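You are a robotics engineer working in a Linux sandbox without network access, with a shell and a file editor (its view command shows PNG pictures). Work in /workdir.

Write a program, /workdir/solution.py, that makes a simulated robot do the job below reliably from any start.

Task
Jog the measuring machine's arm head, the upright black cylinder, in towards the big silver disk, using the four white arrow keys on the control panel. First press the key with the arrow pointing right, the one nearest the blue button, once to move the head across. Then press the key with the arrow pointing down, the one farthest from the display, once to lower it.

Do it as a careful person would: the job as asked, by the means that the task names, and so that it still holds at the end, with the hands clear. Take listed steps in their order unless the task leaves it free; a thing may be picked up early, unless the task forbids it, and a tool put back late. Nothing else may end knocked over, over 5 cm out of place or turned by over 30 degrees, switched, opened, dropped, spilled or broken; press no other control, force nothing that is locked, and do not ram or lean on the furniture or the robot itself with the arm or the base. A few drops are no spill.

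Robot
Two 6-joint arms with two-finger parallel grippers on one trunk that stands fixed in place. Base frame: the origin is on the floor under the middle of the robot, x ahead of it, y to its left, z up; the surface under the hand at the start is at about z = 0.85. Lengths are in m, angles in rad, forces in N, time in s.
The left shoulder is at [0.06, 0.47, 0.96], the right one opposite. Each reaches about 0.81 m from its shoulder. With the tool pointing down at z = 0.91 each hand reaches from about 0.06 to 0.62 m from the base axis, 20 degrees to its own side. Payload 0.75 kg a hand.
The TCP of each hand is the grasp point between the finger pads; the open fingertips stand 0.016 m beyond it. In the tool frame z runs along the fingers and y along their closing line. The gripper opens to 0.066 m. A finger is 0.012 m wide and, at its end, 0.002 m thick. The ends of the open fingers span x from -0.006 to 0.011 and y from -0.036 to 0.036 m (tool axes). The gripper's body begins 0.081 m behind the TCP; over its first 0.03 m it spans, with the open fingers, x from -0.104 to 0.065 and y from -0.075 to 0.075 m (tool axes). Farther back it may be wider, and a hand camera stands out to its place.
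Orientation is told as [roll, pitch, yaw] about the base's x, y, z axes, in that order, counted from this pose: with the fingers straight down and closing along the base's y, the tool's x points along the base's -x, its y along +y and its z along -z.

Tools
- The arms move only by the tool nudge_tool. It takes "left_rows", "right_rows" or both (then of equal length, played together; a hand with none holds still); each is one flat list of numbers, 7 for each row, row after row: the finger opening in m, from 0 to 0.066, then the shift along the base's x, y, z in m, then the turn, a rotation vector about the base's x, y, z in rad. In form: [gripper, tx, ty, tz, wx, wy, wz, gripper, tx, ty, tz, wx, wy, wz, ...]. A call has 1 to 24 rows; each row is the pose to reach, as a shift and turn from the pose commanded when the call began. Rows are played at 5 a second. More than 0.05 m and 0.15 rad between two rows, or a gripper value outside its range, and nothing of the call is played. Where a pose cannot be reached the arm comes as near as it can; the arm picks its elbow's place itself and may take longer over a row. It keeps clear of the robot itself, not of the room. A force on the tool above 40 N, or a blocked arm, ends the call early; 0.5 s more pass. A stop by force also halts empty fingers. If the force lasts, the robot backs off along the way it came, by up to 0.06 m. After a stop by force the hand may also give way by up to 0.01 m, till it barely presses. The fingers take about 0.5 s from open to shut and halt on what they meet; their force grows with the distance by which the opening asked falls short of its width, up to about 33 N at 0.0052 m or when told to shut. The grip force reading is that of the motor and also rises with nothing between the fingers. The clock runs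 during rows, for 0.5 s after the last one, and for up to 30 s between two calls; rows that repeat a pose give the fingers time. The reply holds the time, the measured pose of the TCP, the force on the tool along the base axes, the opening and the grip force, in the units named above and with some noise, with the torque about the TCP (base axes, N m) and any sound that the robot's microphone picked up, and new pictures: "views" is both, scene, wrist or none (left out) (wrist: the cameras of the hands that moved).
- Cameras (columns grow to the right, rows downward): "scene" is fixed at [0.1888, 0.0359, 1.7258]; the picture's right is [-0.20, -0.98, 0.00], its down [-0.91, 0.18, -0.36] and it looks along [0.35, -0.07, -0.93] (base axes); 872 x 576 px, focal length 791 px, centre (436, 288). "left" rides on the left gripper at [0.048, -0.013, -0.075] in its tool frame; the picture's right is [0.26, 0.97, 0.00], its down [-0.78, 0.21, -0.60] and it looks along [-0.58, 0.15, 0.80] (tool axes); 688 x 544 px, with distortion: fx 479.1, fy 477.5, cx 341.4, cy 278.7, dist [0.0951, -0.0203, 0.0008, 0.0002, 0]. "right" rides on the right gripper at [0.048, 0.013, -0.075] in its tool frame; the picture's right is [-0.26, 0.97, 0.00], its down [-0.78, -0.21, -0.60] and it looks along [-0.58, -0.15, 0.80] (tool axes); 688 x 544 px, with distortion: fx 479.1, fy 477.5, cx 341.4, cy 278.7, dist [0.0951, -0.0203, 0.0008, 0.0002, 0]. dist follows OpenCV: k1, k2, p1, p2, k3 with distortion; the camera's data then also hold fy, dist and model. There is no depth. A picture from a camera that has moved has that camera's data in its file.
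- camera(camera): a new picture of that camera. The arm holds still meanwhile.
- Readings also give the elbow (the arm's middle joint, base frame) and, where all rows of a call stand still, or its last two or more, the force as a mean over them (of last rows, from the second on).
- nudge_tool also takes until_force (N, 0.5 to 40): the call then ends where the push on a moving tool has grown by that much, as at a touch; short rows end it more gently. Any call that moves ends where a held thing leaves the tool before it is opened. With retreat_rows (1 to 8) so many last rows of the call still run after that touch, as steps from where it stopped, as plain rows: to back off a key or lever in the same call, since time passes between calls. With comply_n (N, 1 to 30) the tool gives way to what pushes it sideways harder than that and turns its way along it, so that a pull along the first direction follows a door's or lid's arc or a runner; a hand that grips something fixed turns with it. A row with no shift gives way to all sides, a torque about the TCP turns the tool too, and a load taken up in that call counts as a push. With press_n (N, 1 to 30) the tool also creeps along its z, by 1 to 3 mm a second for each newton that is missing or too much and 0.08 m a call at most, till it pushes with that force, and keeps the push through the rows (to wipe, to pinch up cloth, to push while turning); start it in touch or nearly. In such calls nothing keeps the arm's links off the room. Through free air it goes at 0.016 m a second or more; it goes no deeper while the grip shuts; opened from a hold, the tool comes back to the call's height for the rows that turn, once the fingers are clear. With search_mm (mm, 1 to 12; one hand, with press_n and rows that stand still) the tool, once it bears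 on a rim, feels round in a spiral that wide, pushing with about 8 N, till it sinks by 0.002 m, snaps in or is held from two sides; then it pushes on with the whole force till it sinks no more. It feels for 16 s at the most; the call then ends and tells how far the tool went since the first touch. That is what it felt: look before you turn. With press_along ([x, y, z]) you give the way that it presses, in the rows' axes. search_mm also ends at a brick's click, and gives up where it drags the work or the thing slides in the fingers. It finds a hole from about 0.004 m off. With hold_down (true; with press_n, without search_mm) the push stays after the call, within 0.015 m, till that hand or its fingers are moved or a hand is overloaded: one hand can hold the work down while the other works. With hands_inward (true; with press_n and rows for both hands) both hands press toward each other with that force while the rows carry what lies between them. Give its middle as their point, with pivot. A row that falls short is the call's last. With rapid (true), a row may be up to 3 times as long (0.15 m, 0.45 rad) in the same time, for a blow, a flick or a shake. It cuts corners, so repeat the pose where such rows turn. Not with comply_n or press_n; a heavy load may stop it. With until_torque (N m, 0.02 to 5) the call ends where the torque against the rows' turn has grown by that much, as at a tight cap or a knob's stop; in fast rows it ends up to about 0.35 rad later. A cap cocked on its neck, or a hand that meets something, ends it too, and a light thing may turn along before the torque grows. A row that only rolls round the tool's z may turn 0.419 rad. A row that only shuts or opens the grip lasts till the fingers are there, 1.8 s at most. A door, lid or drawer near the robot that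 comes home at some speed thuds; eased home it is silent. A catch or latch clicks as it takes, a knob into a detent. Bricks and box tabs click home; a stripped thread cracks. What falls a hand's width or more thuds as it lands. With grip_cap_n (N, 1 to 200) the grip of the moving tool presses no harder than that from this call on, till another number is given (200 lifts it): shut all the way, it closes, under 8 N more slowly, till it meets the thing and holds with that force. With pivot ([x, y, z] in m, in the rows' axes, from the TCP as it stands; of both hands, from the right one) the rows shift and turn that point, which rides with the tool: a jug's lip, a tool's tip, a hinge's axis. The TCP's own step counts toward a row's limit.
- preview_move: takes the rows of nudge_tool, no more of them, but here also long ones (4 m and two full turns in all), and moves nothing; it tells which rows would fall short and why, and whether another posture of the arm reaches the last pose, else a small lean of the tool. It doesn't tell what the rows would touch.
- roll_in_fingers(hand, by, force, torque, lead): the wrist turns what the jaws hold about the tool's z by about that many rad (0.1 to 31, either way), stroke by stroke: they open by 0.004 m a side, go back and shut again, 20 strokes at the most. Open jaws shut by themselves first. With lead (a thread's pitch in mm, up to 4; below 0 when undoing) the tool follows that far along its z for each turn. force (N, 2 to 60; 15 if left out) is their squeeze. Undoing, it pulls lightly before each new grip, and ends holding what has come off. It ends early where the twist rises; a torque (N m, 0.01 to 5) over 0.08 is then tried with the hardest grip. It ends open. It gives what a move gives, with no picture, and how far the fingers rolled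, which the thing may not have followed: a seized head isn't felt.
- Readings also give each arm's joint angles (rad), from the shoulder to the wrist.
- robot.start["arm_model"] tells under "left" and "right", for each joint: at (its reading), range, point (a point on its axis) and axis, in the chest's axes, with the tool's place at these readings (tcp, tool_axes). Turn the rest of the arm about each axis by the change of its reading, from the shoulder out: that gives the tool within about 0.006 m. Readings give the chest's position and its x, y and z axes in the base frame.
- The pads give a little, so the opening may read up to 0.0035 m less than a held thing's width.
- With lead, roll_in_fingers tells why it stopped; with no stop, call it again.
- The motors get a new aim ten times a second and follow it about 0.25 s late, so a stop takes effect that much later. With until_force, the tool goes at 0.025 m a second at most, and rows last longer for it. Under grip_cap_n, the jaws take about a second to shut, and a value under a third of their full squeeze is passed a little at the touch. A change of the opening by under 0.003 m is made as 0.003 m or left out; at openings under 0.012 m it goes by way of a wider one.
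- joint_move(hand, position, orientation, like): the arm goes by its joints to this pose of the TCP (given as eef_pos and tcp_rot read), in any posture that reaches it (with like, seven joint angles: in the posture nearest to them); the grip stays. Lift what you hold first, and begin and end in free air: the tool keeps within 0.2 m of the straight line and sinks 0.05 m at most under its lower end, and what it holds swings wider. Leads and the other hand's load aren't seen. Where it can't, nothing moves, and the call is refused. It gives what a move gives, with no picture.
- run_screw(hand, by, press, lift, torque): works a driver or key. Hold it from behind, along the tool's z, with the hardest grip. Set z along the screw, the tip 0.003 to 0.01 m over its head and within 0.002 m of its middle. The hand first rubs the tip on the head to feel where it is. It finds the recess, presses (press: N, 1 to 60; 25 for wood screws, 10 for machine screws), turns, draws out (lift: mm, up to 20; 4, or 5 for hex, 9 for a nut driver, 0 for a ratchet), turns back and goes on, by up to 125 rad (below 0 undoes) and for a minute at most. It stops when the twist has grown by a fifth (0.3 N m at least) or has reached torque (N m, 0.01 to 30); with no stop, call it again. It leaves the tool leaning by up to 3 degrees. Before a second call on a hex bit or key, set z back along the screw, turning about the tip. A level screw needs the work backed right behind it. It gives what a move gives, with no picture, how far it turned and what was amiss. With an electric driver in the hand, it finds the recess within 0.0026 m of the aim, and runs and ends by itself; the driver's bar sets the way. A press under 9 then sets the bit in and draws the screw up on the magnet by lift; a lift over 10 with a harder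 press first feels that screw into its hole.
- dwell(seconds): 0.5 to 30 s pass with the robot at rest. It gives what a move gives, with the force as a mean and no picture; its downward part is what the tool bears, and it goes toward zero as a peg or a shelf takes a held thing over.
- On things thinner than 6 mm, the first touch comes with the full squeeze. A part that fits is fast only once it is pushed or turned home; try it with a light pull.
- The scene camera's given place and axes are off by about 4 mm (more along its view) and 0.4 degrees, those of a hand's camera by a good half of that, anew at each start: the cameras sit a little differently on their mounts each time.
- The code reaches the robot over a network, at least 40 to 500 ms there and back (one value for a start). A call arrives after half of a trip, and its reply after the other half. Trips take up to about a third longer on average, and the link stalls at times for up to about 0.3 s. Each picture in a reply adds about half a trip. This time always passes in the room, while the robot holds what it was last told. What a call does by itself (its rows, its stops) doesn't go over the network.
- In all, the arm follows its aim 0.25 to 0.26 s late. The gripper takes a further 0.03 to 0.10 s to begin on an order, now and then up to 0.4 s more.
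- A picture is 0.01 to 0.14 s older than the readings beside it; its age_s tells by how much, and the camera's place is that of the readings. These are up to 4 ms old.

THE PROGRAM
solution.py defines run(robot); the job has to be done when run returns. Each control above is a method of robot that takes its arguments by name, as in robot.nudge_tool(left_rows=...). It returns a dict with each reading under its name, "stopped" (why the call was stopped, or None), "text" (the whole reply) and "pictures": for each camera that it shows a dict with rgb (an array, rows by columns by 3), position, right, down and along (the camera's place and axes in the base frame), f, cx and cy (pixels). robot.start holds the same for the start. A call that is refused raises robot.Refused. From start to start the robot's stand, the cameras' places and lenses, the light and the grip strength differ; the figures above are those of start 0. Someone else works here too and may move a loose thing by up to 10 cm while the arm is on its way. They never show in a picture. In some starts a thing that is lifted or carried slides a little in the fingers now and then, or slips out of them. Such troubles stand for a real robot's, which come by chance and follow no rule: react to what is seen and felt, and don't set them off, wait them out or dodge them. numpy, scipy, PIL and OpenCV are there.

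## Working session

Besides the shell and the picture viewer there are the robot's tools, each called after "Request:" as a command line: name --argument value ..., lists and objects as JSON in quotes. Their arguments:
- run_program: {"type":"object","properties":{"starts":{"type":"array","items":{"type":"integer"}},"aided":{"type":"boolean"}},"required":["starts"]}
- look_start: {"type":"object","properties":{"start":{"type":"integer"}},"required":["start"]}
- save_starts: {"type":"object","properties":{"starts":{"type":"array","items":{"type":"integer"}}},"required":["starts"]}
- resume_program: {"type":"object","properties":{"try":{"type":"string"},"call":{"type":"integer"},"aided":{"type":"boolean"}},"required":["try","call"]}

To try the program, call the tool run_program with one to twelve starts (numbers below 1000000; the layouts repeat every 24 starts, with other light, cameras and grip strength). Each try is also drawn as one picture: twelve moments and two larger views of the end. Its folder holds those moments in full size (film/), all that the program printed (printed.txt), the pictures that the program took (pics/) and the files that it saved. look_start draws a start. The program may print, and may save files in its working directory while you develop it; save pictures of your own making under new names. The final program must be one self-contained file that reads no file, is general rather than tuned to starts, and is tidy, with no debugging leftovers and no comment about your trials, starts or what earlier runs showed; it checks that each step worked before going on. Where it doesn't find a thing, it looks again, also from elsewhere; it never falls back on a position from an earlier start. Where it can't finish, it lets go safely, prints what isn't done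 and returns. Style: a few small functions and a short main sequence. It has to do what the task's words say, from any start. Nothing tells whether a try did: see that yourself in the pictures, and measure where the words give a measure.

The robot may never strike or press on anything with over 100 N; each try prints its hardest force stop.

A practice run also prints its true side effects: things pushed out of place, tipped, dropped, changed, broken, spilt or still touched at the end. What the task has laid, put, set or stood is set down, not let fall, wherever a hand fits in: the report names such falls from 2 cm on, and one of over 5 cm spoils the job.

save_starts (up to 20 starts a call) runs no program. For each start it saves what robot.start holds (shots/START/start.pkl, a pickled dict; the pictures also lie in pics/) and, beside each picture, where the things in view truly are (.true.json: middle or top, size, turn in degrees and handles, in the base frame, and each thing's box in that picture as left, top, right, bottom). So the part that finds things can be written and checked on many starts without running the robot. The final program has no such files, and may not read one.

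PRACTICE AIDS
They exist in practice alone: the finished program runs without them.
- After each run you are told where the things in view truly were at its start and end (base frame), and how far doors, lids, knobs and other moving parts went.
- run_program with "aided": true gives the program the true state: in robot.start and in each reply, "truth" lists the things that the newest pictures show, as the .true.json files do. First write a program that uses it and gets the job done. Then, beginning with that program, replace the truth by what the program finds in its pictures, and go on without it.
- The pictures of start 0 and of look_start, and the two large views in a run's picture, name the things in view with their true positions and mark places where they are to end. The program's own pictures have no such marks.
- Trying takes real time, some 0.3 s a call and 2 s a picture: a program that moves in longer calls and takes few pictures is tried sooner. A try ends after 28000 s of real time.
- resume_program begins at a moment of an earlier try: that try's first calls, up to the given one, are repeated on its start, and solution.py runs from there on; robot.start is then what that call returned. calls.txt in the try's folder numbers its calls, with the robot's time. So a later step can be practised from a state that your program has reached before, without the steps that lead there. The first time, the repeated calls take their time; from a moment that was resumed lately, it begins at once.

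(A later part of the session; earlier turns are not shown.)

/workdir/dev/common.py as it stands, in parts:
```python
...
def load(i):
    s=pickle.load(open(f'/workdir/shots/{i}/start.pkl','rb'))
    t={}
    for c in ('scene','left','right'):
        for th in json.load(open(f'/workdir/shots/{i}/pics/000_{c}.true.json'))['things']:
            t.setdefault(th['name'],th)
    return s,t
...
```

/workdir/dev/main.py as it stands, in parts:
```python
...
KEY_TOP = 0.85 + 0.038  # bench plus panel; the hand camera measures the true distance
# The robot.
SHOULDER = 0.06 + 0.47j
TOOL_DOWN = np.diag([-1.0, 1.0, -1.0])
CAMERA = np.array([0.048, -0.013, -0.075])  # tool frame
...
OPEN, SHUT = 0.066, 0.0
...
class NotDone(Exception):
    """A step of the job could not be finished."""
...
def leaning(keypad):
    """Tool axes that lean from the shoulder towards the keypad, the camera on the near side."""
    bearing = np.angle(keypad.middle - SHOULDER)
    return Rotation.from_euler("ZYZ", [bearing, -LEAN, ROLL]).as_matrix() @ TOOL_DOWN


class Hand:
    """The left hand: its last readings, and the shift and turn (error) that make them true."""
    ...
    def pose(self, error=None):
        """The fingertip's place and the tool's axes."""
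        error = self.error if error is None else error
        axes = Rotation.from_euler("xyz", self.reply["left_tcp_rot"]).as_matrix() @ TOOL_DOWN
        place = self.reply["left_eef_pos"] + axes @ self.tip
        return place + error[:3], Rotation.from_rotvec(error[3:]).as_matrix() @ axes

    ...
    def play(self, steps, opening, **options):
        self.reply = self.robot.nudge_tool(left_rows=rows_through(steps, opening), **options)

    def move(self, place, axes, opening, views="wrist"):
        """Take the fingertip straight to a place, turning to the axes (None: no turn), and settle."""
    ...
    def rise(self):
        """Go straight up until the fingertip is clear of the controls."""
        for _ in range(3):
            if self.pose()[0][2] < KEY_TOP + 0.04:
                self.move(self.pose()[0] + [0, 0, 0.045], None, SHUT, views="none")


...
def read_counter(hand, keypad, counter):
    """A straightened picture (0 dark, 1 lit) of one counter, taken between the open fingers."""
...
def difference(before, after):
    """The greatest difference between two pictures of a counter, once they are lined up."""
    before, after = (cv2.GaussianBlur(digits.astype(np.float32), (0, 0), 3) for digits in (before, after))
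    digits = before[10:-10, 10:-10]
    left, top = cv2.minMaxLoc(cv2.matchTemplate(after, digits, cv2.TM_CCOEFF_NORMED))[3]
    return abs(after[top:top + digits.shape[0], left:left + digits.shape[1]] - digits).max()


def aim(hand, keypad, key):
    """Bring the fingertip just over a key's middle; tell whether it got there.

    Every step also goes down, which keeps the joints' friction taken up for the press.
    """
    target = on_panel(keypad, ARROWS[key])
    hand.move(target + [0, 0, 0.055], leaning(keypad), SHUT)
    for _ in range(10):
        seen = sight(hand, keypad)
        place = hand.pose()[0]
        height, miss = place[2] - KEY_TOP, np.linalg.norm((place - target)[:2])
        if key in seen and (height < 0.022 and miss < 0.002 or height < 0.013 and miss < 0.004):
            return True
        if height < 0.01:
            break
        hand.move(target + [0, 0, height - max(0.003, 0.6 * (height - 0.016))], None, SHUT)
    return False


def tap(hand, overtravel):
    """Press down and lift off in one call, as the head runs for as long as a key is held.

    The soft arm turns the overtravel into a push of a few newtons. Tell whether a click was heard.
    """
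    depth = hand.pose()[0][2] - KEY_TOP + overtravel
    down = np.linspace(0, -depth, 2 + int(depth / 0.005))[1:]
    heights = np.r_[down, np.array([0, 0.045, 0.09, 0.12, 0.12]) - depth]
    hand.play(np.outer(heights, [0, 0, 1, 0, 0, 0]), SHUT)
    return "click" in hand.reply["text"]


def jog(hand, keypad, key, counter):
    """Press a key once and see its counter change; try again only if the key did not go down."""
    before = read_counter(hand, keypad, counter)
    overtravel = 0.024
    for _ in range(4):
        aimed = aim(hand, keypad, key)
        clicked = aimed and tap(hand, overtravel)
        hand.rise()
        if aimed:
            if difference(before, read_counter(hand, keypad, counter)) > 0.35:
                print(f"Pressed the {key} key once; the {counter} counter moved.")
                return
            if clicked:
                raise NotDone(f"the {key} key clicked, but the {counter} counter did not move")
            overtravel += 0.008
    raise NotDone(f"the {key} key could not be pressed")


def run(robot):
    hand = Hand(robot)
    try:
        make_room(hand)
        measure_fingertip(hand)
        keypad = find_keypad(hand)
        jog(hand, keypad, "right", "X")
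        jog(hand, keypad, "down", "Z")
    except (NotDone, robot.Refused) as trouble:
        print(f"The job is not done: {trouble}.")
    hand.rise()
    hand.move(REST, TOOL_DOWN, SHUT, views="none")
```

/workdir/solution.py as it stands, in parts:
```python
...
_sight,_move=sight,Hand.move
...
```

Request:
run_program --starts '[2,3,40,17]' --aided true

```text
start 2: the program ran to its end; ended at 601 s after 321 calls; force stops 0; side effects: left key was pressed out of turn; up key was pressed out of turn; picture: runs/014_start2/film.png
truly, at the start (base frame, m): jog right key middle [0.522, 0.028, 0.885], slid to -0.0 (shut 0.0, open 0.002); jog down key middle [0.504, 0.064, 0.885], slid to -0.0 (shut 0.0, open 0.002); speed dial middle [0.537, 0.162, 0.89], turned to 60.0 degrees (shut 0.0, open 120.0); jog left key middle [0.522, 0.1, 0.885], slid to -0.0 (shut 0.0, open 0.002); zero key middle [0.518, -0.085, 0.885], slid to -0.0 (shut 0.0, open 0.002); home key middle [0.518, -0.035, 0.885], slid to -0.0 (shut 0.0, open 0.002); axis dial middle [0.537, 0.258, 0.89], turned to 0.0 degrees (shut 0.0, open 120.0); measure key middle [0.518, -0.135, 0.885], slid to -0.0 (shut 0.0, open 0.002); jog up key middle [0.543, 0.064, 0.885], slid to -0.0 (shut 0.0, open 0.002); scan key middle [0.518, -0.185, 0.885], slid to -0.0 (shut 0.0, open 0.002); mains switch middle [0.607, 0.255, 0.89], turned to 90.0 degrees (shut 0.0, open 90.0); emergency stop middle [0.597, -0.178, 0.905], slid to -0.0 (shut 0.0, open 0.006); alumina sample middle [0.527, -0.339, 0.859], turned -90.0 degrees
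truly, at the end (base frame, m): jog right key middle [0.522, 0.028, 0.885], slid to -0.0 (shut 0.0, open 0.002); jog down key middle [0.504, 0.064, 0.885], slid to -0.0 (shut 0.0, open 0.002); jog left key middle [0.522, 0.1, 0.885], slid to -0.0 (shut 0.0, open 0.002); speed dial middle [0.537, 0.162, 0.89], turned to 60.0 degrees (shut 0.0, open 120.0); axis dial middle [0.537, 0.258, 0.89], turned to 0.0 degrees (shut 0.0, open 120.0); jog up key middle [0.543, 0.064, 0.885], slid to -0.0 (shut 0.0, open 0.002); scan key middle [0.518, -0.185, 0.885], slid to -0.0 (shut 0.0, open 0.002); alumina sample middle [0.527, -0.339, 0.859], turned -90.0 degrees; measure key middle [0.518, -0.135, 0.885], slid to -0.0 (shut 0.0, open 0.002); home key middle [0.518, -0.035, 0.885], slid to -0.0 (shut 0.0, open 0.002); graphite sample middle [0.527, -0.401, 0.86], turned -90.0 degrees; zero key middle [0.518, -0.085, 0.885], slid to -0.0 (shut 0.0, open 0.002); sample tray middle [0.558, -0.37, 0.854], turned -90.0 degrees; emergency stop middle [0.597, -0.178, 0.905], slid to -0.0 (shut 0.0, open 0.006); steel sample middle [0.589, -0.308, 0.858], turned -90.0 degrees; brass sample middle [0.589, -0.37, 0.859], turned -90.0 degrees
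truly, parts that move: jog right key slides from 0 (shut) to 2 (open) mm: -0 at the start, -0 to -0 on the way, -0 at the end; jog down key slides from 0 (shut) to 2 (open) mm: -0 at the start, -0 to -0 on the way, -0 at the end; speed dial turns from 0 (shut) to 120 (open) degrees: 60 at the start, 60 to 60 on the way, 60 at the end; jog left key slides from 0 (shut) to 2 (open) mm: -0 at the start, -0 to -0 on the way, -0 at the end; zero key slides from 0 (shut) to 2 (open) mm: -0 at the start, -0 to -0 on the way, -0 at the end; home key slides from 0 (shut) to 2 (open) mm: -0 at the start, -0 to -0 on the way, -0 at the end; axis dial turns from 0 (shut) to 120 (open) degrees: 0 at the start, 0 to 0 on the way, 0 at the end; measure key slides from 0 (shut) to 2 (open) mm: -0 at the start, -0 to -0 on the way, -0 at the end
{'A': '111111111111', 'S': '111111111111', 'T': '111111111111', 'U': '111111111111', 'V': '111111111111'}

start 3: the program ran to its end; ended at 587 s after 327 calls; force stops 0; side effects: left key was pressed out of turn; up key was pressed out of turn; picture: runs/014_start3/film.png
truly, at the start (base frame, m): jog right key middle [0.522, -0.022, 0.885], slid to -0.0 (shut 0.0, open 0.002); jog down key middle [0.504, 0.014, 0.885], slid to -0.0 (shut 0.0, open 0.002); jog left key middle [0.522, 0.05, 0.885], slid to -0.0 (shut 0.0, open 0.002); speed dial middle [0.537, 0.112, 0.89], turned to 60.0 degrees (shut 0.0, open 120.0); zero key middle [0.518, -0.135, 0.885], slid to -0.0 (shut 0.0, open 0.002); axis dial middle [0.537, 0.208, 0.89], turned to 0.0 degrees (shut 0.0, open 120.0); home key middle [0.518, -0.085, 0.885], slid to -0.0 (shut 0.0, open 0.002); measure key middle [0.518, -0.185, 0.885], slid to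 -0.0 (shut 0.0, open 0.002); jog up key middle [0.543, 0.014, 0.885], slid to -0.0 (shut 0.0, open 0.002); scan key middle [0.518, -0.235, 0.885], slid to -0.0 (shut 0.0, open 0.002); mains switch middle [0.607, 0.205, 0.89], turned to 90.0 degrees (shut 0.0, open 90.0); emergency stop middle [0.597, -0.228, 0.905], slid to -0.0 (shut 0.0, open 0.006)
truly, at the end (base frame, m): jog right key middle [0.522, -0.022, 0.885], slid to -0.0 (shut 0.0, open 0.002); jog down key middle [0.504, 0.014, 0.885], slid to -0.0 (shut 0.0, open 0.002); speed dial middle [0.537, 0.112, 0.89], turned to 60.0 degrees (shut 0.0, open 120.0); axis dial middle [0.537, 0.208, 0.89], turned to 0.0 degrees (shut 0.0, open 120.0); jog left key middle [0.522, 0.05, 0.885], slid to -0.0 (shut 0.0, open 0.002); jog up key middle [0.543, 0.014, 0.885], slid to -0.0 (shut 0.0, open 0.002); scan key middle [0.518, -0.235, 0.885], slid to -0.0 (shut 0.0, open 0.002); measure key middle [0.518, -0.185, 0.885], slid to -0.0 (shut 0.0, open 0.002); home key middle [0.518, -0.085, 0.885], slid to -0.0 (shut 0.0, open 0.002); alumina sample middle [0.527, -0.389, 0.859], turned -90.0 degrees; zero key middle [0.518, -0.135, 0.885], slid to -0.0 (shut 0.0, open 0.002); graphite sample middle [0.527, -0.451, 0.86], turned -90.0 degrees; emergency stop middle [0.597, -0.228, 0.905], slid to -0.0 (shut 0.0, open 0.006); sample tray middle [0.558, -0.42, 0.854], turned -90.0 degrees; steel sample middle [0.589, -0.358, 0.858], turned -90.0 degrees
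truly, parts that move: jog right key slides from 0 (shut) to 2 (open) mm: -0 at the start, -0 to -0 on the way, -0 at the end; jog down key slides from 0 (shut) to 2 (open) mm: -0 at the start, -0 to -0 on the way, -0 at the end; jog left key slides from 0 (shut) to 2 (open) mm: -0 at the start, -0 to -0 on the way, -0 at the end; speed dial turns from 0 (shut) to 120 (open) degrees: 60 at the start, 60 to 60 on the way, 60 at the end; zero key slides from 0 (shut) to 2 (open) mm: -0 at the start, -0 to -0 on the way, -0 at the end; axis dial turns from 0 (shut) to 120 (open) degrees: 0 at the start, 0 to 0 on the way, 0 at the end; home key slides from 0 (shut) to 2 (open) mm: -0 at the start, -0 to -0 on the way, -0 at the end; measure key slides from 0 (shut) to 2 (open) mm: -0 at the start, -0 to -0 on the way, -0 at the end
{'A': '112111211111', 'S': '111111111111', 'T': '111111111111', 'U': '111111111111', 'V': '111111111111'}

start 40: the program ran to its end; ended at 638 s after 328 calls; force stops 0; side effects: left key was pressed out of turn; up key was pressed out of turn; picture: runs/014_start40/film.png
truly, at the start (base frame, m): jog right key middle [0.572, 0.028, 0.885], slid to -0.0 (shut 0.0, open 0.002); jog down key middle [0.554, 0.064, 0.885], slid to -0.0 (shut 0.0, open 0.002); zero key middle [0.568, -0.085, 0.885], slid to -0.0 (shut 0.0, open 0.002); measure key middle [0.568, -0.135, 0.885], slid to -0.0 (shut 0.0, open 0.002); home key middle [0.568, -0.035, 0.885], slid to -0.0 (shut 0.0, open 0.002); jog left key middle [0.572, 0.1, 0.885], slid to -0.0 (shut 0.0, open 0.002); scan key middle [0.568, -0.185, 0.885], slid to -0.0 (shut 0.0, open 0.002); speed dial middle [0.587, 0.162, 0.89], turned to 60.0 degrees (shut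 0.0, open 120.0); axis dial middle [0.587, 0.258, 0.89], turned to 0.0 degrees (shut 0.0, open 120.0); jog up key middle [0.593, 0.064, 0.885], slid to -0.0 (shut 0.0, open 0.002); emergency stop middle [0.647, -0.178, 0.905], slid to -0.0 (shut 0.0, open 0.006); mains switch middle [0.657, 0.255, 0.89], turned to 90.0 degrees (shut 0.0, open 90.0)
truly, at the end (base frame, m): jog right key middle [0.572, 0.028, 0.885], slid to -0.0 (shut 0.0, open 0.002); jog down key middle [0.554, 0.064, 0.885], slid to -0.0 (shut 0.0, open 0.002); jog left key middle [0.572, 0.1, 0.885], slid to -0.0 (shut 0.0, open 0.002); speed dial middle [0.587, 0.162, 0.89], turned to 60.0 degrees (shut 0.0, open 120.0); axis dial middle [0.587, 0.258, 0.89], turned to 0.0 degrees (shut 0.0, open 120.0); jog up key middle [0.593, 0.064, 0.885], slid to -0.0 (shut 0.0, open 0.002); scan key middle [0.568, -0.185, 0.885], slid to -0.0 (shut 0.0, open 0.002); alumina sample middle [0.577, -0.339, 0.859], turned -90.0 degrees; graphite sample middle [0.577, -0.401, 0.86], turned -90.0 degrees; home key middle [0.568, -0.035, 0.885], slid to -0.0 (shut 0.0, open 0.002); measure key middle [0.568, -0.135, 0.885], slid to -0.0 (shut 0.0, open 0.002); sample tray middle [0.608, -0.37, 0.854], turned -90.0 degrees; zero key middle [0.568, -0.085, 0.885], slid to -0.0 (shut 0.0, open 0.002); mains switch middle [0.657, 0.255, 0.89], turned to 90.0 degrees (shut 0.0, open 90.0); emergency stop middle [0.647, -0.178, 0.905], slid to -0.0 (shut 0.0, open 0.006); steel sample middle [0.639, -0.308, 0.858], turned -90.0 degrees
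truly, parts that move: jog right key slides from 0 (shut) to 2 (open) mm: -0 at the start, -0 to -0 on the way, -0 at the end; jog down key slides from 0 (shut) to 2 (open) mm: -0 at the start, -0 to -0 on the way, -0 at the end; zero key slides from 0 (shut) to 2 (open) mm: -0 at the start, -0 to -0 on the way, -0 at the end; measure key slides from 0 (shut) to 2 (open) mm: -0 at the start, -0 to -0 on the way, -0 at the end; home key slides from 0 (shut) to 2 (open) mm: -0 at the start, -0 to -0 on the way, -0 at the end; jog left key slides from 0 (shut) to 2 (open) mm: -0 at the start, -0 to -0 on the way, -0 at the end; scan key slides from 0 (shut) to 2 (open) mm: -0 at the start, -0 to -0 on the way, -0 at the end; speed dial turns from 0 (shut) to 120 (open) degrees: 60 at the start, 60 to 60 on the way, 60 at the end
{'A': '111111111111', 'S': '111111111111', 'T': '111111111111', 'U': '111111111111', 'V': '111211111111'}

start 17: the program ran to its end; ended at 581 s after 326 calls; force stops 1, the hardest at 40 N; side effects: left key was pressed out of turn; up key was pressed out of turn; picture: runs/014_start17/film.png
truly, at the start (base frame, m): jog right key middle [0.522, 0.028, 0.885], slid to -0.0 (shut 0.0, open 0.002); jog down key middle [0.504, 0.064, 0.885], slid to -0.0 (shut 0.0, open 0.002); speed dial middle [0.537, 0.162, 0.89], turned to 60.0 degrees (shut 0.0, open 120.0); jog left key middle [0.522, 0.1, 0.885], slid to -0.0 (shut 0.0, open 0.002); axis dial middle [0.537, 0.258, 0.89], turned to 0.0 degrees (shut 0.0, open 120.0); zero key middle [0.518, -0.085, 0.885], slid to -0.0 (shut 0.0, open 0.002); measure key middle [0.518, -0.135, 0.885], slid to -0.0 (shut 0.0, open 0.002); home key middle [0.518, -0.035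, 0.885], slid to -0.0 (shut 0.0, open 0.002); jog up key middle [0.543, 0.064, 0.885], slid to -0.0 (shut 0.0, open 0.002); scan key middle [0.518, -0.185, 0.885], slid to -0.0 (shut 0.0, open 0.002); mains switch middle [0.607, 0.255, 0.89], turned to 90.0 degrees (shut 0.0, open 90.0); emergency stop middle [0.597, -0.178, 0.905], slid to -0.0 (shut 0.0, open 0.006); alumina sample middle [0.527, -0.339, 0.859], turned -90.0 degrees
truly, at the end (base frame, m): jog right key middle [0.522, 0.028, 0.885], slid to -0.0 (shut 0.0, open 0.002); jog down key middle [0.504, 0.064, 0.885], slid to -0.0 (shut 0.0, open 0.002); speed dial middle [0.537, 0.162, 0.89], turned to 60.0 degrees (shut 0.0, open 120.0); jog left key middle [0.522, 0.1, 0.885], slid to -0.0 (shut 0.0, open 0.002); axis dial middle [0.537, 0.258, 0.89], turned to 0.0 degrees (shut 0.0, open 120.0); jog up key middle [0.543, 0.064, 0.885], slid to -0.0 (shut 0.0, open 0.002); scan key middle [0.518, -0.185, 0.885], slid to -0.0 (shut 0.0, open 0.002); alumina sample middle [0.527, -0.339, 0.859], turned -90.0 degrees; graphite sample middle [0.527, -0.401, 0.86], turned -90.0 degrees; measure key middle [0.518, -0.135, 0.885], slid to -0.0 (shut 0.0, open 0.002); home key middle [0.518, -0.035, 0.885], slid to -0.0 (shut 0.0, open 0.002); sample tray middle [0.558, -0.37, 0.854], turned -90.0 degrees; zero key middle [0.518, -0.085, 0.885], slid to -0.0 (shut 0.0, open 0.002); emergency stop middle [0.597, -0.178, 0.905], slid to -0.0 (shut 0.0, open 0.006); steel sample middle [0.589, -0.308, 0.858], turned -90.0 degrees; brass sample middle [0.589, -0.37, 0.859], turned -90.0 degrees
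truly, parts that move: jog right key slides from 0 (shut) to 2 (open) mm: -0 at the start, -0 to -0 on the way, -0 at the end; jog down key slides from 0 (shut) to 2 (open) mm: -0 at the start, -0 to -0 on the way, -0 at the end; speed dial turns from 0 (shut) to 120 (open) degrees: 60 at the start, 60 to 60 on the way, 60 at the end; jog left key slides from 0 (shut) to 2 (open) mm: -0 at the start, -0 to -0 on the way, -0 at the end; axis dial turns from 0 (shut) to 120 (open) degrees: 0 at the start, 0 to 0 on the way, 0 at the end; zero key slides from 0 (shut) to 2 (open) mm: -0 at the start, -0 to -0 on the way, -0 at the end; measure key slides from 0 (shut) to 2 (open) mm: -0 at the start, -0 to -0 on the way, -0 at the end; home key slides from 0 (shut) to 2 (open) mm: -0 at the start, -0 to -0 on the way, -0 at the end
{'A': '121S111222111', 'S': '111111111111', 'T': '111111111111', 'U': '111111111111', 'V': '111111111111'}
```

```bash
cd /workdir; cat > dev/diffs.py <<'E'
import pickle,sys,cv2,numpy as np,glob,itertools
sys.path.insert(0,'dev')
from main import *
D=[[l for l in pickle.load(open(r+'/log.pkl','rb')) if l[0]=='diff'] for r in sys.argv[1:]]
for k,n in enumerate('XZ'):
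    x=[difference(a[k][1],b[k][1]) for a,b in itertools.permutations(D,2)]
    print(n,'cross-start unchanged',np.percentile(x,[0,50,90,100]).round(2),'changed',np.round([difference(*d[k][1:]) for d in D],2))
im=np.vstack([np.hstack([np.pad(np.clip(x[::-1,::-1],0,1),2,constant_values=.5) for l in d for x in l[1:]]) for d in D])
cv2.imwrite('dev/a.png',(im*255).astype(np.uint8))
E
python dev/diffs.py runs/010_start*
```

```text
X cross-start unchanged [0.09 0.14 0.2  0.24] changed [0.89 0.94 0.9  0.92 0.88 0.9  0.9  0.89 0.9  0.94]
Z cross-start unchanged [0.09 0.14 0.21 0.25] changed [0.93 0.9  0.92 0.94 0.89 0.9  0.92 0.92 0.92 0.93]
```

View /workdir/dev/a.png

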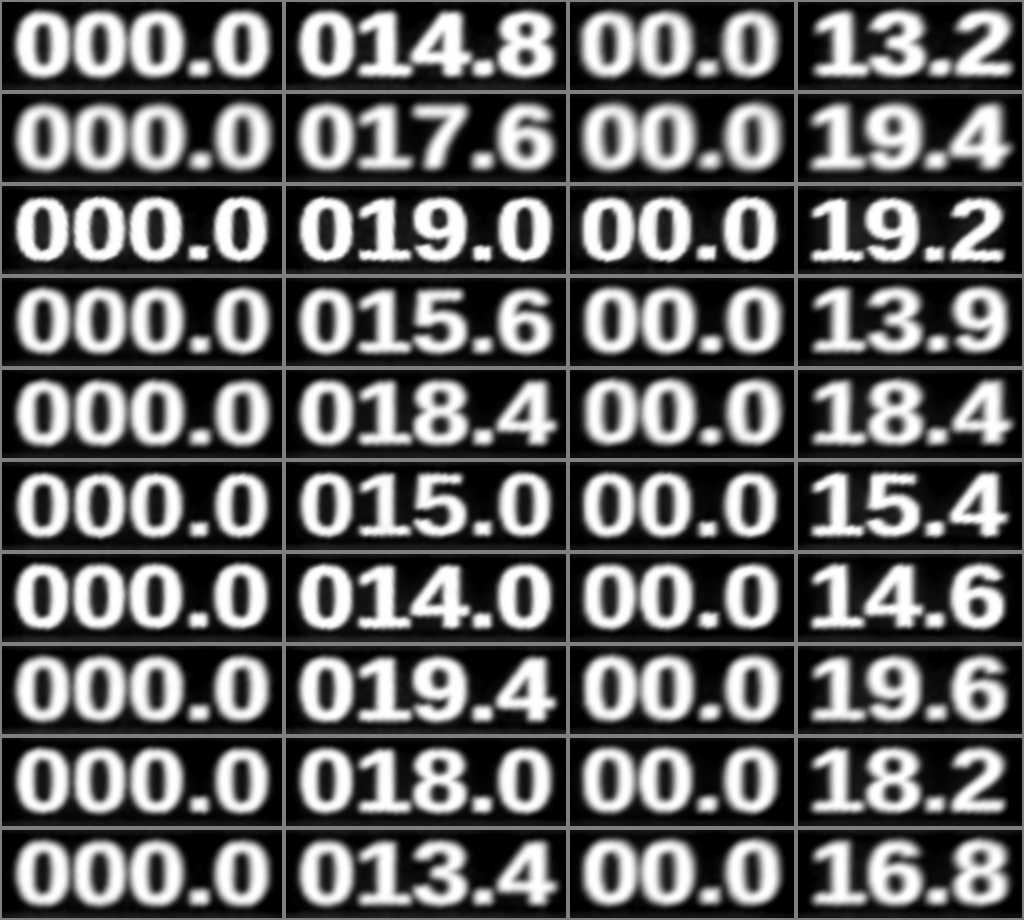

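```bash
cd /workdir; python - <<'E'
import pickle,sys,glob,numpy as np,cv2
sys.path.insert(0,'dev')
from main import *
for r in sorted(glob.glob('runs/010_start*')):
    d=[l for l in pickle.load(open(r+'/log.pkl','rb')) if l[0]=='diff'][0]
    b,a=(cv2.GaussianBlur(x.astype(np.float32),(0,0),3) for x in d[1:])
    digits=b[10:-10,10:-10]
    left,top=cv2.minMaxLoc(cv2.matchTemplate(a,digits,cv2.TM_CCOEFF_NORMED))[3]
    e=abs(a[top:top+digits.shape[0],left:left+digits.shape[1]]-digits)[:,::-1]
    print(r[-7:],[e[:,x-10:x+30].max().round(2).item() for x in (22,80,138,222)])
E
python - <<'E'
import re
p='/workdir/dev/main.py'
s=open(p).read()
old=s[s.index('def tap(hand, overtravel):'):s.index('def run(robot):')]
new='''def tap(hand, overtravel):
    """Press down and lift off in one call, as the head runs for as long as a key is held.

    The arm swings from the shoulder alone, so that no joint works against another and makes the
    key bounce. Its softness turns the overtravel into a light push. Return the clicks heard.
    """
    depth = hand.pose()[0][2] - KEY_TOP + overtravel
    down = np.linspace(0, -depth, 2 + int(depth / 0.006))[1:]
    heights = np.r_[down, 0.035 * np.arange(5) - depth]
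    lever = hand.reply["left_eef_pos"] - SHOULDER
    axis = np.cross(lever, UP)
    turns = np.outer(heights, axis / (axis @ axis))
    hand.play(np.c_[Rotation.from_rotvec(turns).apply(lever) - lever, turns], SHUT)
    return hand.reply["text"].count("click")


def jog(hand, keypad, key, counter):
    """Press a key once and see its counter change; try again only if the key did not go down."""
    before = read_counter(hand, keypad, counter)
    overtravel = 0.024
    for _ in range(4):
        aimed = aim(hand, keypad, key)
        clicks = tap(hand, overtravel) if aimed else 0
        hand.rise()
        if aimed:
            if difference(before, read_counter(hand, keypad, counter)) > 0.35:
                print(f"Pressed the {key} key (clicks heard: {clicks}); the {counter} counter moved.")
                return
            if clicks:
                raise NotDone(f"the {key} key clicked, but the {counter} counter did not move")
            overtravel += 0.008
    raise NotDone(f"the {key} key could not be pressed")


'''
s=s.replace(old,new)
s=s.replace('SHOULDER = 0.06 + 0.47j\n','SHOULDER = np.array([0.06, 0.47, 0.96])\nUP = np.array([0.0, 0.0, 1.0])\n')
s=s.replace('np.angle(keypad.middle - SHOULDER)','np.angle(keypad.middle - complex(*SHOULDER[:2]))')
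s=s.replace('self.move(self.pose()[0] + [0, 0, 0.045], None','self.move(self.pose()[0] + 0.045 * UP, None')
s=s.replace('hand.move(target + [0, 0, 0.055], leaning','hand.move(target + 0.055 * UP, leaning')
s=s.replace('hand.move(target + [0, 0, height - max(0.003, 0.6 * (height - 0.016))], None','hand.move(target + (height - max(0.003, 0.6 * (height - 0.016))) * UP, None')
open(p,'w').write(s)
E
cat > dev/probe.py <<'E'


import pickle as _pk
_log=[]; _run,_sight,_diff,_play=run,sight,difference,Hand.play
def sight(hand,keypad):
    s=_sight(hand,keypad); _log.append(('sight',hand.reply,hand.error,hand.tip,tuple(keypad))); return s
def difference(a,b):
    _log.append(('diff',a,b)); return _diff(a,b)
_tap=tap
def tap(hand, overtravel):
    def split(self,steps,opening,**o):
        _play(self,steps[:-4],opening,views='wrist'); r=self.reply
        _log.append(('bottom',r,hand.error,hand.tip))
        _play(self,steps[-4:]-steps[-5],opening); self.reply['text']+=r['text']
    Hand.play=split
    try: return _tap(hand,overtravel)
    finally: Hand.play=_play
def run(robot):
    try: _run(robot)
    finally: _pk.dump(_log,open('log.pkl','wb'))
E
cat dev/main.py dev/probe.py > solution.py
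```

```text
start15 [0.18000000715255737, 0.8899999856948853, 0.8399999737739563, 0.7599999904632568]
start17 [0.17000000178813934, 0.8899999856948853, 0.9399999976158142, 0.6800000071525574]
_start2 [0.1899999976158142, 0.8999999761581421, 0.7400000095367432, 0.12999999523162842]
start23 [0.10999999940395355, 0.9200000166893005, 0.7799999713897705, 0.699999988079071]
_start3 [0.18000000715255737, 0.8799999952316284, 0.7200000286102295, 0.8299999833106995]
start31 [0.12999999523162842, 0.8999999761581421, 0.8299999833106995, 0.10999999940395355]
_start4 [0.20000000298023224, 0.8899999856948853, 0.8600000143051147, 0.1899999976158142]
start40 [0.10999999940395355, 0.8899999856948853, 0.7400000095367432, 0.8399999737739563]
start55 [0.14000000059604645, 0.8999999761581421, 0.75, 0.12999999523162842]
_start7 [0.12999999523162842, 0.8999999761581421, 0.9100000262260437, 0.8399999737739563]
```

Request:
run_program --starts '[3,40,23,4,55,2]' --aided true

```text
start 3: the program ran to its end; ended at 41 s after 20 calls; force stops 0; side effects: none; picture: runs/015_start3/film.png
truly, at the start (base frame, m): jog right key middle [0.522, -0.022, 0.885], slid to -0.0 (shut 0.0, open 0.002); jog down key middle [0.504, 0.014, 0.885], slid to -0.0 (shut 0.0, open 0.002); jog left key middle [0.522, 0.05, 0.885], slid to -0.0 (shut 0.0, open 0.002); speed dial middle [0.537, 0.112, 0.89], turned to 60.0 degrees (shut 0.0, open 120.0); zero key middle [0.518, -0.135, 0.885], slid to -0.0 (shut 0.0, open 0.002); axis dial middle [0.537, 0.208, 0.89], turned to 0.0 degrees (shut 0.0, open 120.0); home key middle [0.518, -0.085, 0.885], slid to -0.0 (shut 0.0, open 0.002); measure key middle [0.518, -0.185, 0.885], slid to -0.0 (shut 0.0, open 0.002); jog up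 key middle [0.543, 0.014, 0.885], slid to -0.0 (shut 0.0, open 0.002); scan key middle [0.518, -0.235, 0.885], slid to -0.0 (shut 0.0, open 0.002); mains switch middle [0.607, 0.205, 0.89], turned to 90.0 degrees (shut 0.0, open 90.0); emergency stop middle [0.597, -0.228, 0.905], slid to -0.0 (shut 0.0, open 0.006)
truly, at the end (base frame, m): jog right key middle [0.522, -0.022, 0.885], slid to -0.0 (shut 0.0, open 0.002); jog down key middle [0.504, 0.014, 0.885], slid to -0.0 (shut 0.0, open 0.002); axis dial middle [0.537, 0.208, 0.89], turned to 0.0 degrees (shut 0.0, open 120.0); speed dial middle [0.537, 0.112, 0.89], turned to 60.0 degrees (shut 0.0, open 120.0); jog left key middle [0.522, 0.05, 0.885], slid to -0.0 (shut 0.0, open 0.002); jog up key middle [0.543, 0.014, 0.885], slid to -0.0 (shut 0.0, open 0.002); scan key middle [0.518, -0.235, 0.885], slid to -0.0 (shut 0.0, open 0.002); measure key middle [0.518, -0.185, 0.885], slid to -0.0 (shut 0.0, open 0.002); zero key middle [0.518, -0.135, 0.885], slid to -0.0 (shut 0.0, open 0.002); alumina sample middle [0.527, -0.389, 0.859], turned -90.0 degrees; home key middle [0.518, -0.085, 0.885], slid to -0.0 (shut 0.0, open 0.002); emergency stop middle [0.597, -0.228, 0.905], slid to -0.0 (shut 0.0, open 0.006); graphite sample middle [0.527, -0.451, 0.86], turned -90.0 degrees; sample tray middle [0.558, -0.42, 0.854], turned -90.0 degrees; steel sample middle [0.589, -0.358, 0.858], turned -90.0 degrees
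truly, parts that move: jog right key slides from 0 (shut) to 2 (open) mm: -0 at the start, -0 to 2.5 on the way, -0 at the end; jog down key slides from 0 (shut) to 2 (open) mm: -0 at the start, -0 to 2.5 on the way, -0 at the end; jog left key slides from 0 (shut) to 2 (open) mm: -0 at the start, -0 to -0 on the way, -0 at the end; speed dial turns from 0 (shut) to 120 (open) degrees: 60 at the start, 60 to 60 on the way, 60 at the end; zero key slides from 0 (shut) to 2 (open) mm: -0 at the start, -0 to -0 on the way, -0 at the end; axis dial turns from 0 (shut) to 120 (open) degrees: 0 at the start, 0 to 0 on the way, 0 at the end; home key slides from 0 (shut) to 2 (open) mm: -0 at the start, -0 to -0 on the way, -0 at the end; measure key slides from 0 (shut) to 2 (open) mm: -0 at the start, -0 to -0 on the way, -0 at the end
Pressed the right key (clicks heard: 1); the X counter moved.
Pressed the down key (clicks heard: 1); the Z counter moved.

start 40: the program ran to its end; ended at 45 s after 21 calls; force stops 0; side effects: none; picture: runs/015_start40/film.png
truly, at the start (base frame, m): jog right key middle [0.572, 0.028, 0.885], slid to -0.0 (shut 0.0, open 0.002); jog down key middle [0.554, 0.064, 0.885], slid to -0.0 (shut 0.0, open 0.002); zero key middle [0.568, -0.085, 0.885], slid to -0.0 (shut 0.0, open 0.002); measure key middle [0.568, -0.135, 0.885], slid to -0.0 (shut 0.0, open 0.002); home key middle [0.568, -0.035, 0.885], slid to -0.0 (shut 0.0, open 0.002); jog left key middle [0.572, 0.1, 0.885], slid to -0.0 (shut 0.0, open 0.002); scan key middle [0.568, -0.185, 0.885], slid to -0.0 (shut 0.0, open 0.002); speed dial middle [0.587, 0.162, 0.89], turned to 60.0 degrees (shut 0.0, open 120.0); axis dial middle [0.587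, 0.258, 0.89], turned to 0.0 degrees (shut 0.0, open 120.0); jog up key middle [0.593, 0.064, 0.885], slid to -0.0 (shut 0.0, open 0.002); emergency stop middle [0.647, -0.178, 0.905], slid to -0.0 (shut 0.0, open 0.006); mains switch middle [0.657, 0.255, 0.89], turned to 90.0 degrees (shut 0.0, open 90.0)
truly, at the end (base frame, m): jog right key middle [0.572, 0.028, 0.885], slid to -0.0 (shut 0.0, open 0.002); jog down key middle [0.554, 0.064, 0.885], slid to -0.0 (shut 0.0, open 0.002); jog left key middle [0.572, 0.1, 0.885], slid to -0.0 (shut 0.0, open 0.002); speed dial middle [0.587, 0.162, 0.89], turned to 60.0 degrees (shut 0.0, open 120.0); axis dial middle [0.587, 0.258, 0.89], turned to 0.0 degrees (shut 0.0, open 120.0); scan key middle [0.568, -0.185, 0.885], slid to -0.0 (shut 0.0, open 0.002); jog up key middle [0.593, 0.064, 0.885], slid to -0.0 (shut 0.0, open 0.002); alumina sample middle [0.577, -0.339, 0.859], turned -90.0 degrees; graphite sample middle [0.577, -0.401, 0.86], turned -90.0 degrees; measure key middle [0.568, -0.135, 0.885], slid to -0.0 (shut 0.0, open 0.002); home key middle [0.568, -0.035, 0.885], slid to -0.0 (shut 0.0, open 0.002); sample tray middle [0.608, -0.37, 0.854], turned -90.0 degrees; zero key middle [0.568, -0.085, 0.885], slid to -0.0 (shut 0.0, open 0.002); mains switch middle [0.657, 0.255, 0.89], turned to 90.0 degrees (shut 0.0, open 90.0); emergency stop middle [0.647, -0.178, 0.905], slid to -0.0 (shut 0.0, open 0.006); steel sample middle [0.639, -0.308, 0.858], turned -90.0 degrees
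truly, parts that move: jog right key slides from 0 (shut) to 2 (open) mm: -0 at the start, -0 to 2.5 on the way, -0 at the end; jog down key slides from 0 (shut) to 2 (open) mm: -0 at the start, -0 to 2.5 on the way, -0 at the end; zero key slides from 0 (shut) to 2 (open) mm: -0 at the start, -0 to -0 on the way, -0 at the end; measure key slides from 0 (shut) to 2 (open) mm: -0 at the start, -0 to -0 on the way, -0 at the end; home key slides from 0 (shut) to 2 (open) mm: -0 at the start, -0 to -0 on the way, -0 at the end; jog left key slides from 0 (shut) to 2 (open) mm: -0 at the start, -0 to -0 on the way, -0 at the end; scan key slides from 0 (shut) to 2 (open) mm: -0 at the start, -0 to -0 on the way, -0 at the end; speed dial turns from 0 (shut) to 120 (open) degrees: 60 at the start, 60 to 60 on the way, 60 at the end
Pressed the right key (clicks heard: 1); the X counter moved.
Pressed the down key (clicks heard: 1); the Z counter moved.

start 23: the program ran to its end; ended at 36 s after 20 calls; force stops 0; side effects: none; picture: runs/015_start23/film.png
truly, at the start (base frame, m): jog right key middle [0.522, 0.028, 0.885], slid to -0.0 (shut 0.0, open 0.002); jog down key middle [0.504, 0.064, 0.885], slid to -0.0 (shut 0.0, open 0.002); zero key middle [0.518, -0.085, 0.885], slid to -0.0 (shut 0.0, open 0.002); measure key middle [0.518, -0.135, 0.885], slid to -0.0 (shut 0.0, open 0.002); home key middle [0.518, -0.035, 0.885], slid to -0.0 (shut 0.0, open 0.002); jog left key middle [0.522, 0.1, 0.885], slid to -0.0 (shut 0.0, open 0.002); scan key middle [0.518, -0.185, 0.885], slid to -0.0 (shut 0.0, open 0.002); speed dial middle [0.537, 0.162, 0.89], turned to 60.0 degrees (shut 0.0, open 120.0); jog up key middle [0.543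, 0.064, 0.885], slid to -0.0 (shut 0.0, open 0.002); axis dial middle [0.537, 0.258, 0.89], turned to 0.0 degrees (shut 0.0, open 120.0); emergency stop middle [0.597, -0.178, 0.905], slid to -0.0 (shut 0.0, open 0.006); mains switch middle [0.607, 0.255, 0.89], turned to 90.0 degrees (shut 0.0, open 90.0); alumina sample middle [0.527, -0.339, 0.859], turned -90.0 degrees
truly, at the end (base frame, m): jog right key middle [0.522, 0.028, 0.885], slid to -0.0 (shut 0.0, open 0.002); jog down key middle [0.504, 0.064, 0.885], slid to -0.0 (shut 0.0, open 0.002); speed dial middle [0.537, 0.162, 0.89], turned to 60.0 degrees (shut 0.0, open 120.0); jog left key middle [0.522, 0.1, 0.885], slid to -0.0 (shut 0.0, open 0.002); axis dial middle [0.537, 0.258, 0.89], turned to 0.0 degrees (shut 0.0, open 120.0); scan key middle [0.518, -0.185, 0.885], slid to -0.0 (shut 0.0, open 0.002); alumina sample middle [0.527, -0.339, 0.859], turned -90.0 degrees; jog up key middle [0.543, 0.064, 0.885], slid to -0.0 (shut 0.0, open 0.002); graphite sample middle [0.527, -0.401, 0.86], turned -90.0 degrees; measure key middle [0.518, -0.135, 0.885], slid to -0.0 (shut 0.0, open 0.002); sample tray middle [0.558, -0.37, 0.854], turned -90.0 degrees; home key middle [0.518, -0.035, 0.885], slid to -0.0 (shut 0.0, open 0.002); mains switch middle [0.607, 0.255, 0.89], turned to 90.0 degrees (shut 0.0, open 90.0); zero key middle [0.518, -0.085, 0.885], slid to -0.0 (shut 0.0, open 0.002); emergency stop middle [0.597, -0.178, 0.905], slid to -0.0 (shut 0.0, open 0.006); steel sample middle [0.589, -0.308, 0.858], turned -90.0 degrees
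truly, parts that move: jog right key slides from 0 (shut) to 2 (open) mm: -0 at the start, -0 to 2.5 on the way, -0 at the end; jog down key slides from 0 (shut) to 2 (open) mm: -0 at the start, -0 to 2.5 on the way, -0 at the end; zero key slides from 0 (shut) to 2 (open) mm: -0 at the start, -0 to -0 on the way, -0 at the end; measure key slides from 0 (shut) to 2 (open) mm: -0 at the start, -0 to -0 on the way, -0 at the end; home key slides from 0 (shut) to 2 (open) mm: -0 at the start, -0 to -0 on the way, -0 at the end; jog left key slides from 0 (shut) to 2 (open) mm: -0 at the start, -0 to -0 on the way, -0 at the end; scan key slides from 0 (shut) to 2 (open) mm: -0 at the start, -0 to -0 on the way, -0 at the end; speed dial turns from 0 (shut) to 120 (open) degrees: 60 at the start, 60 to 60 on the way, 60 at the end
Pressed the right key (clicks heard: 1); the X counter moved.
Pressed the down key (clicks heard: 1); the Z counter moved.

start 4: the program ran to its end; ended at 35 s after 19 calls; force stops 0; side effects: none; picture: runs/015_start4/film.png
truly, at the start (base frame, m): jog right key middle [0.572, 0.028, 0.885], slid to -0.0 (shut 0.0, open 0.002); jog down key middle [0.554, 0.064, 0.885], slid to -0.0 (shut 0.0, open 0.002); speed dial middle [0.587, 0.162, 0.89], turned to 60.0 degrees (shut 0.0, open 120.0); jog left key middle [0.572, 0.1, 0.885], slid to -0.0 (shut 0.0, open 0.002); axis dial middle [0.587, 0.258, 0.89], turned to 0.0 degrees (shut 0.0, open 120.0); zero key middle [0.568, -0.085, 0.885], slid to -0.0 (shut 0.0, open 0.002); measure key middle [0.568, -0.135, 0.885], slid to -0.0 (shut 0.0, open 0.002); home key middle [0.568, -0.035, 0.885], slid to -0.0 (shut 0.0, open 0.002); scan key middle [0.568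, -0.185, 0.885], slid to -0.0 (shut 0.0, open 0.002); jog up key middle [0.593, 0.064, 0.885], slid to -0.0 (shut 0.0, open 0.002); mains switch middle [0.657, 0.255, 0.89], turned to 90.0 degrees (shut 0.0, open 90.0); emergency stop middle [0.647, -0.178, 0.905], slid to -0.0 (shut 0.0, open 0.006)
truly, at the end (base frame, m): jog right key middle [0.572, 0.028, 0.885], slid to -0.0 (shut 0.0, open 0.002); jog down key middle [0.554, 0.064, 0.885], slid to -0.0 (shut 0.0, open 0.002); jog left key middle [0.572, 0.1, 0.885], slid to -0.0 (shut 0.0, open 0.002); speed dial middle [0.587, 0.162, 0.89], turned to 60.0 degrees (shut 0.0, open 120.0); axis dial middle [0.587, 0.258, 0.89], turned to 0.0 degrees (shut 0.0, open 120.0); scan key middle [0.568, -0.185, 0.885], slid to -0.0 (shut 0.0, open 0.002); jog up key middle [0.593, 0.064, 0.885], slid to -0.0 (shut 0.0, open 0.002); alumina sample middle [0.577, -0.339, 0.859], turned -90.0 degrees; measure key middle [0.568, -0.135, 0.885], slid to -0.0 (shut 0.0, open 0.002); home key middle [0.568, -0.035, 0.885], slid to -0.0 (shut 0.0, open 0.002); graphite sample middle [0.577, -0.401, 0.86], turned -90.0 degrees; zero key middle [0.568, -0.085, 0.885], slid to -0.0 (shut 0.0, open 0.002); sample tray middle [0.608, -0.37, 0.854], turned -90.0 degrees; mains switch middle [0.657, 0.255, 0.89], turned to 90.0 degrees (shut 0.0, open 90.0)
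truly, parts that move: jog right key slides from 0 (shut) to 2 (open) mm: -0 at the start, -0 to 2.5 on the way, -0 at the end; jog down key slides from 0 (shut) to 2 (open) mm: -0 at the start, -0 to 2.5 on the way, -0 at the end; speed dial turns from 0 (shut) to 120 (open) degrees: 60 at the start, 60 to 60 on the way, 60 at the end; jog left key slides from 0 (shut) to 2 (open) mm: -0 at the start, -0 to -0 on the way, -0 at the end; axis dial turns from 0 (shut) to 120 (open) degrees: 0 at the start, 0 to 0 on the way, 0 at the end; zero key slides from 0 (shut) to 2 (open) mm: -0 at the start, -0 to -0 on the way, -0 at the end; measure key slides from 0 (shut) to 2 (open) mm: -0 at the start, -0 to -0 on the way, -0 at the end; home key slides from 0 (shut) to 2 (open) mm: -0 at the start, -0 to -0 on the way, -0 at the end
Pressed the right key (clicks heard: 1); the X counter moved.
Pressed the down key (clicks heard: 1); the Z counter moved.

start 55: the program ran to its end; ended at 45 s after 22 calls; force stops 0; side effects: none; picture: runs/015_start55/film.png
truly, at the start (base frame, m): jog right key middle [0.572, 0.028, 0.885], slid to -0.0 (shut 0.0, open 0.002); jog down key middle [0.554, 0.064, 0.885], slid to -0.0 (shut 0.0, open 0.002); jog left key middle [0.572, 0.1, 0.885], slid to -0.0 (shut 0.0, open 0.002); speed dial middle [0.587, 0.162, 0.89], turned to 60.0 degrees (shut 0.0, open 120.0); home key middle [0.568, -0.035, 0.885], slid to -0.0 (shut 0.0, open 0.002); axis dial middle [0.587, 0.258, 0.89], turned to 0.0 degrees (shut 0.0, open 120.0); zero key middle [0.568, -0.085, 0.885], slid to -0.0 (shut 0.0, open 0.002); measure key middle [0.568, -0.135, 0.885], slid to -0.0 (shut 0.0, open 0.002); jog up key middle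 [0.593, 0.064, 0.885], slid to -0.0 (shut 0.0, open 0.002); scan key middle [0.568, -0.185, 0.885], slid to -0.0 (shut 0.0, open 0.002); mains switch middle [0.657, 0.255, 0.89], turned to 90.0 degrees (shut 0.0, open 90.0); emergency stop middle [0.647, -0.178, 0.905], slid to -0.0 (shut 0.0, open 0.006)
truly, at the end (base frame, m): jog right key middle [0.572, 0.028, 0.885], slid to -0.0 (shut 0.0, open 0.002); jog down key middle [0.554, 0.064, 0.885], slid to -0.0 (shut 0.0, open 0.002); jog left key middle [0.572, 0.1, 0.885], slid to -0.0 (shut 0.0, open 0.002); speed dial middle [0.587, 0.162, 0.89], turned to 60.0 degrees (shut 0.0, open 120.0); axis dial middle [0.587, 0.258, 0.89], turned to 0.0 degrees (shut 0.0, open 120.0); scan key middle [0.568, -0.185, 0.885], slid to -0.0 (shut 0.0, open 0.002); jog up key middle [0.593, 0.064, 0.885], slid to -0.0 (shut 0.0, open 0.002); alumina sample middle [0.577, -0.339, 0.859], turned -90.0 degrees; measure key middle [0.568, -0.135, 0.885], slid to -0.0 (shut 0.0, open 0.002); graphite sample middle [0.577, -0.401, 0.86], turned -90.0 degrees; home key middle [0.568, -0.035, 0.885], slid to -0.0 (shut 0.0, open 0.002); zero key middle [0.568, -0.085, 0.885], slid to -0.0 (shut 0.0, open 0.002); sample tray middle [0.608, -0.37, 0.854], turned -90.0 degrees; mains switch middle [0.657, 0.255, 0.89], turned to 90.0 degrees (shut 0.0, open 90.0); emergency stop middle [0.647, -0.178, 0.905], slid to -0.0 (shut 0.0, open 0.006); steel sample middle [0.639, -0.308, 0.858], turned -90.0 degrees
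truly, parts that move: jog right key slides from 0 (shut) to 2 (open) mm: -0 at the start, -0 to 2.5 on the way, -0 at the end; jog down key slides from 0 (shut) to 2 (open) mm: -0 at the start, -0 to 2.5 on the way, -0 at the end; jog left key slides from 0 (shut) to 2 (open) mm: -0 at the start, -0 to -0 on the way, -0 at the end; speed dial turns from 0 (shut) to 120 (open) degrees: 60 at the start, 60 to 60 on the way, 60 at the end; home key slides from 0 (shut) to 2 (open) mm: -0 at the start, -0 to -0 on the way, -0 at the end; axis dial turns from 0 (shut) to 120 (open) degrees: 0 at the start, 0 to 0 on the way, 0 at the end; zero key slides from 0 (shut) to 2 (open) mm: -0 at the start, -0 to -0 on the way, -0 at the end; measure key slides from 0 (shut) to 2 (open) mm: -0 at the start, -0 to -0 on the way, -0 at the end
Pressed the right key (clicks heard: 1); the X counter moved.
Pressed the down key (clicks heard: 1); the Z counter moved.

start 2: the program ran to its end; ended at 41 s after 20 calls; force stops 0; side effects: none; picture: runs/015_start2/film.png
truly, at the start (base frame, m): jog right key middle [0.522, 0.028, 0.885], slid to -0.0 (shut 0.0, open 0.002); jog down key middle [0.504, 0.064, 0.885], slid to -0.0 (shut 0.0, open 0.002); speed dial middle [0.537, 0.162, 0.89], turned to 60.0 degrees (shut 0.0, open 120.0); jog left key middle [0.522, 0.1, 0.885], slid to -0.0 (shut 0.0, open 0.002); zero key middle [0.518, -0.085, 0.885], slid to -0.0 (shut 0.0, open 0.002); home key middle [0.518, -0.035, 0.885], slid to -0.0 (shut 0.0, open 0.002); axis dial middle [0.537, 0.258, 0.89], turned to 0.0 degrees (shut 0.0, open 120.0); measure key middle [0.518, -0.135, 0.885], slid to -0.0 (shut 0.0, open 0.002); jog up key middle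 [0.543, 0.064, 0.885], slid to -0.0 (shut 0.0, open 0.002); scan key middle [0.518, -0.185, 0.885], slid to -0.0 (shut 0.0, open 0.002); mains switch middle [0.607, 0.255, 0.89], turned to 90.0 degrees (shut 0.0, open 90.0); emergency stop middle [0.597, -0.178, 0.905], slid to -0.0 (shut 0.0, open 0.006); alumina sample middle [0.527, -0.339, 0.859], turned -90.0 degrees
truly, at the end (base frame, m): jog right key middle [0.522, 0.028, 0.885], slid to -0.0 (shut 0.0, open 0.002); jog down key middle [0.504, 0.064, 0.885], slid to -0.0 (shut 0.0, open 0.002); jog left key middle [0.522, 0.1, 0.885], slid to -0.0 (shut 0.0, open 0.002); speed dial middle [0.537, 0.162, 0.89], turned to 60.0 degrees (shut 0.0, open 120.0); axis dial middle [0.537, 0.258, 0.89], turned to 0.0 degrees (shut 0.0, open 120.0); scan key middle [0.518, -0.185, 0.885], slid to -0.0 (shut 0.0, open 0.002); jog up key middle [0.543, 0.064, 0.885], slid to -0.0 (shut 0.0, open 0.002); alumina sample middle [0.527, -0.339, 0.859], turned -90.0 degrees; measure key middle [0.518, -0.135, 0.885], slid to -0.0 (shut 0.0, open 0.002); graphite sample middle [0.527, -0.401, 0.86], turned -90.0 degrees; home key middle [0.518, -0.035, 0.885], slid to -0.0 (shut 0.0, open 0.002); zero key middle [0.518, -0.085, 0.885], slid to -0.0 (shut 0.0, open 0.002); sample tray middle [0.558, -0.37, 0.854], turned -90.0 degrees; emergency stop middle [0.597, -0.178, 0.905], slid to -0.0 (shut 0.0, open 0.006); steel sample middle [0.589, -0.308, 0.858], turned -90.0 degrees; brass sample middle [0.589, -0.37, 0.859], turned -90.0 degrees
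truly, parts that move: jog right key slides from 0 (shut) to 2 (open) mm: -0 at the start, -0 to 2.5 on the way, -0 at the end; jog down key slides from 0 (shut) to 2 (open) mm: -0 at the start, -0 to 2.5 on the way, -0 at the end; speed dial turns from 0 (shut) to 120 (open) degrees: 60 at the start, 60 to 60 on the way, 60 at the end; jog left key slides from 0 (shut) to 2 (open) mm: -0 at the start, -0 to -0 on the way, -0 at the end; zero key slides from 0 (shut) to 2 (open) mm: -0 at the start, -0 to -0 on the way, -0 at the end; home key slides from 0 (shut) to 2 (open) mm: -0 at the start, -0 to -0 on the way, -0 at the end; axis dial turns from 0 (shut) to 120 (open) degrees: 0 at the start, 0 to 0 on the way, 0 at the end; measure key slides from 0 (shut) to 2 (open) mm: -0 at the start, -0 to -0 on the way, -0 at the end
Pressed the right key (clicks heard: 1); the X counter moved.
Pressed the down key (clicks heard: 1); the Z counter moved.
```

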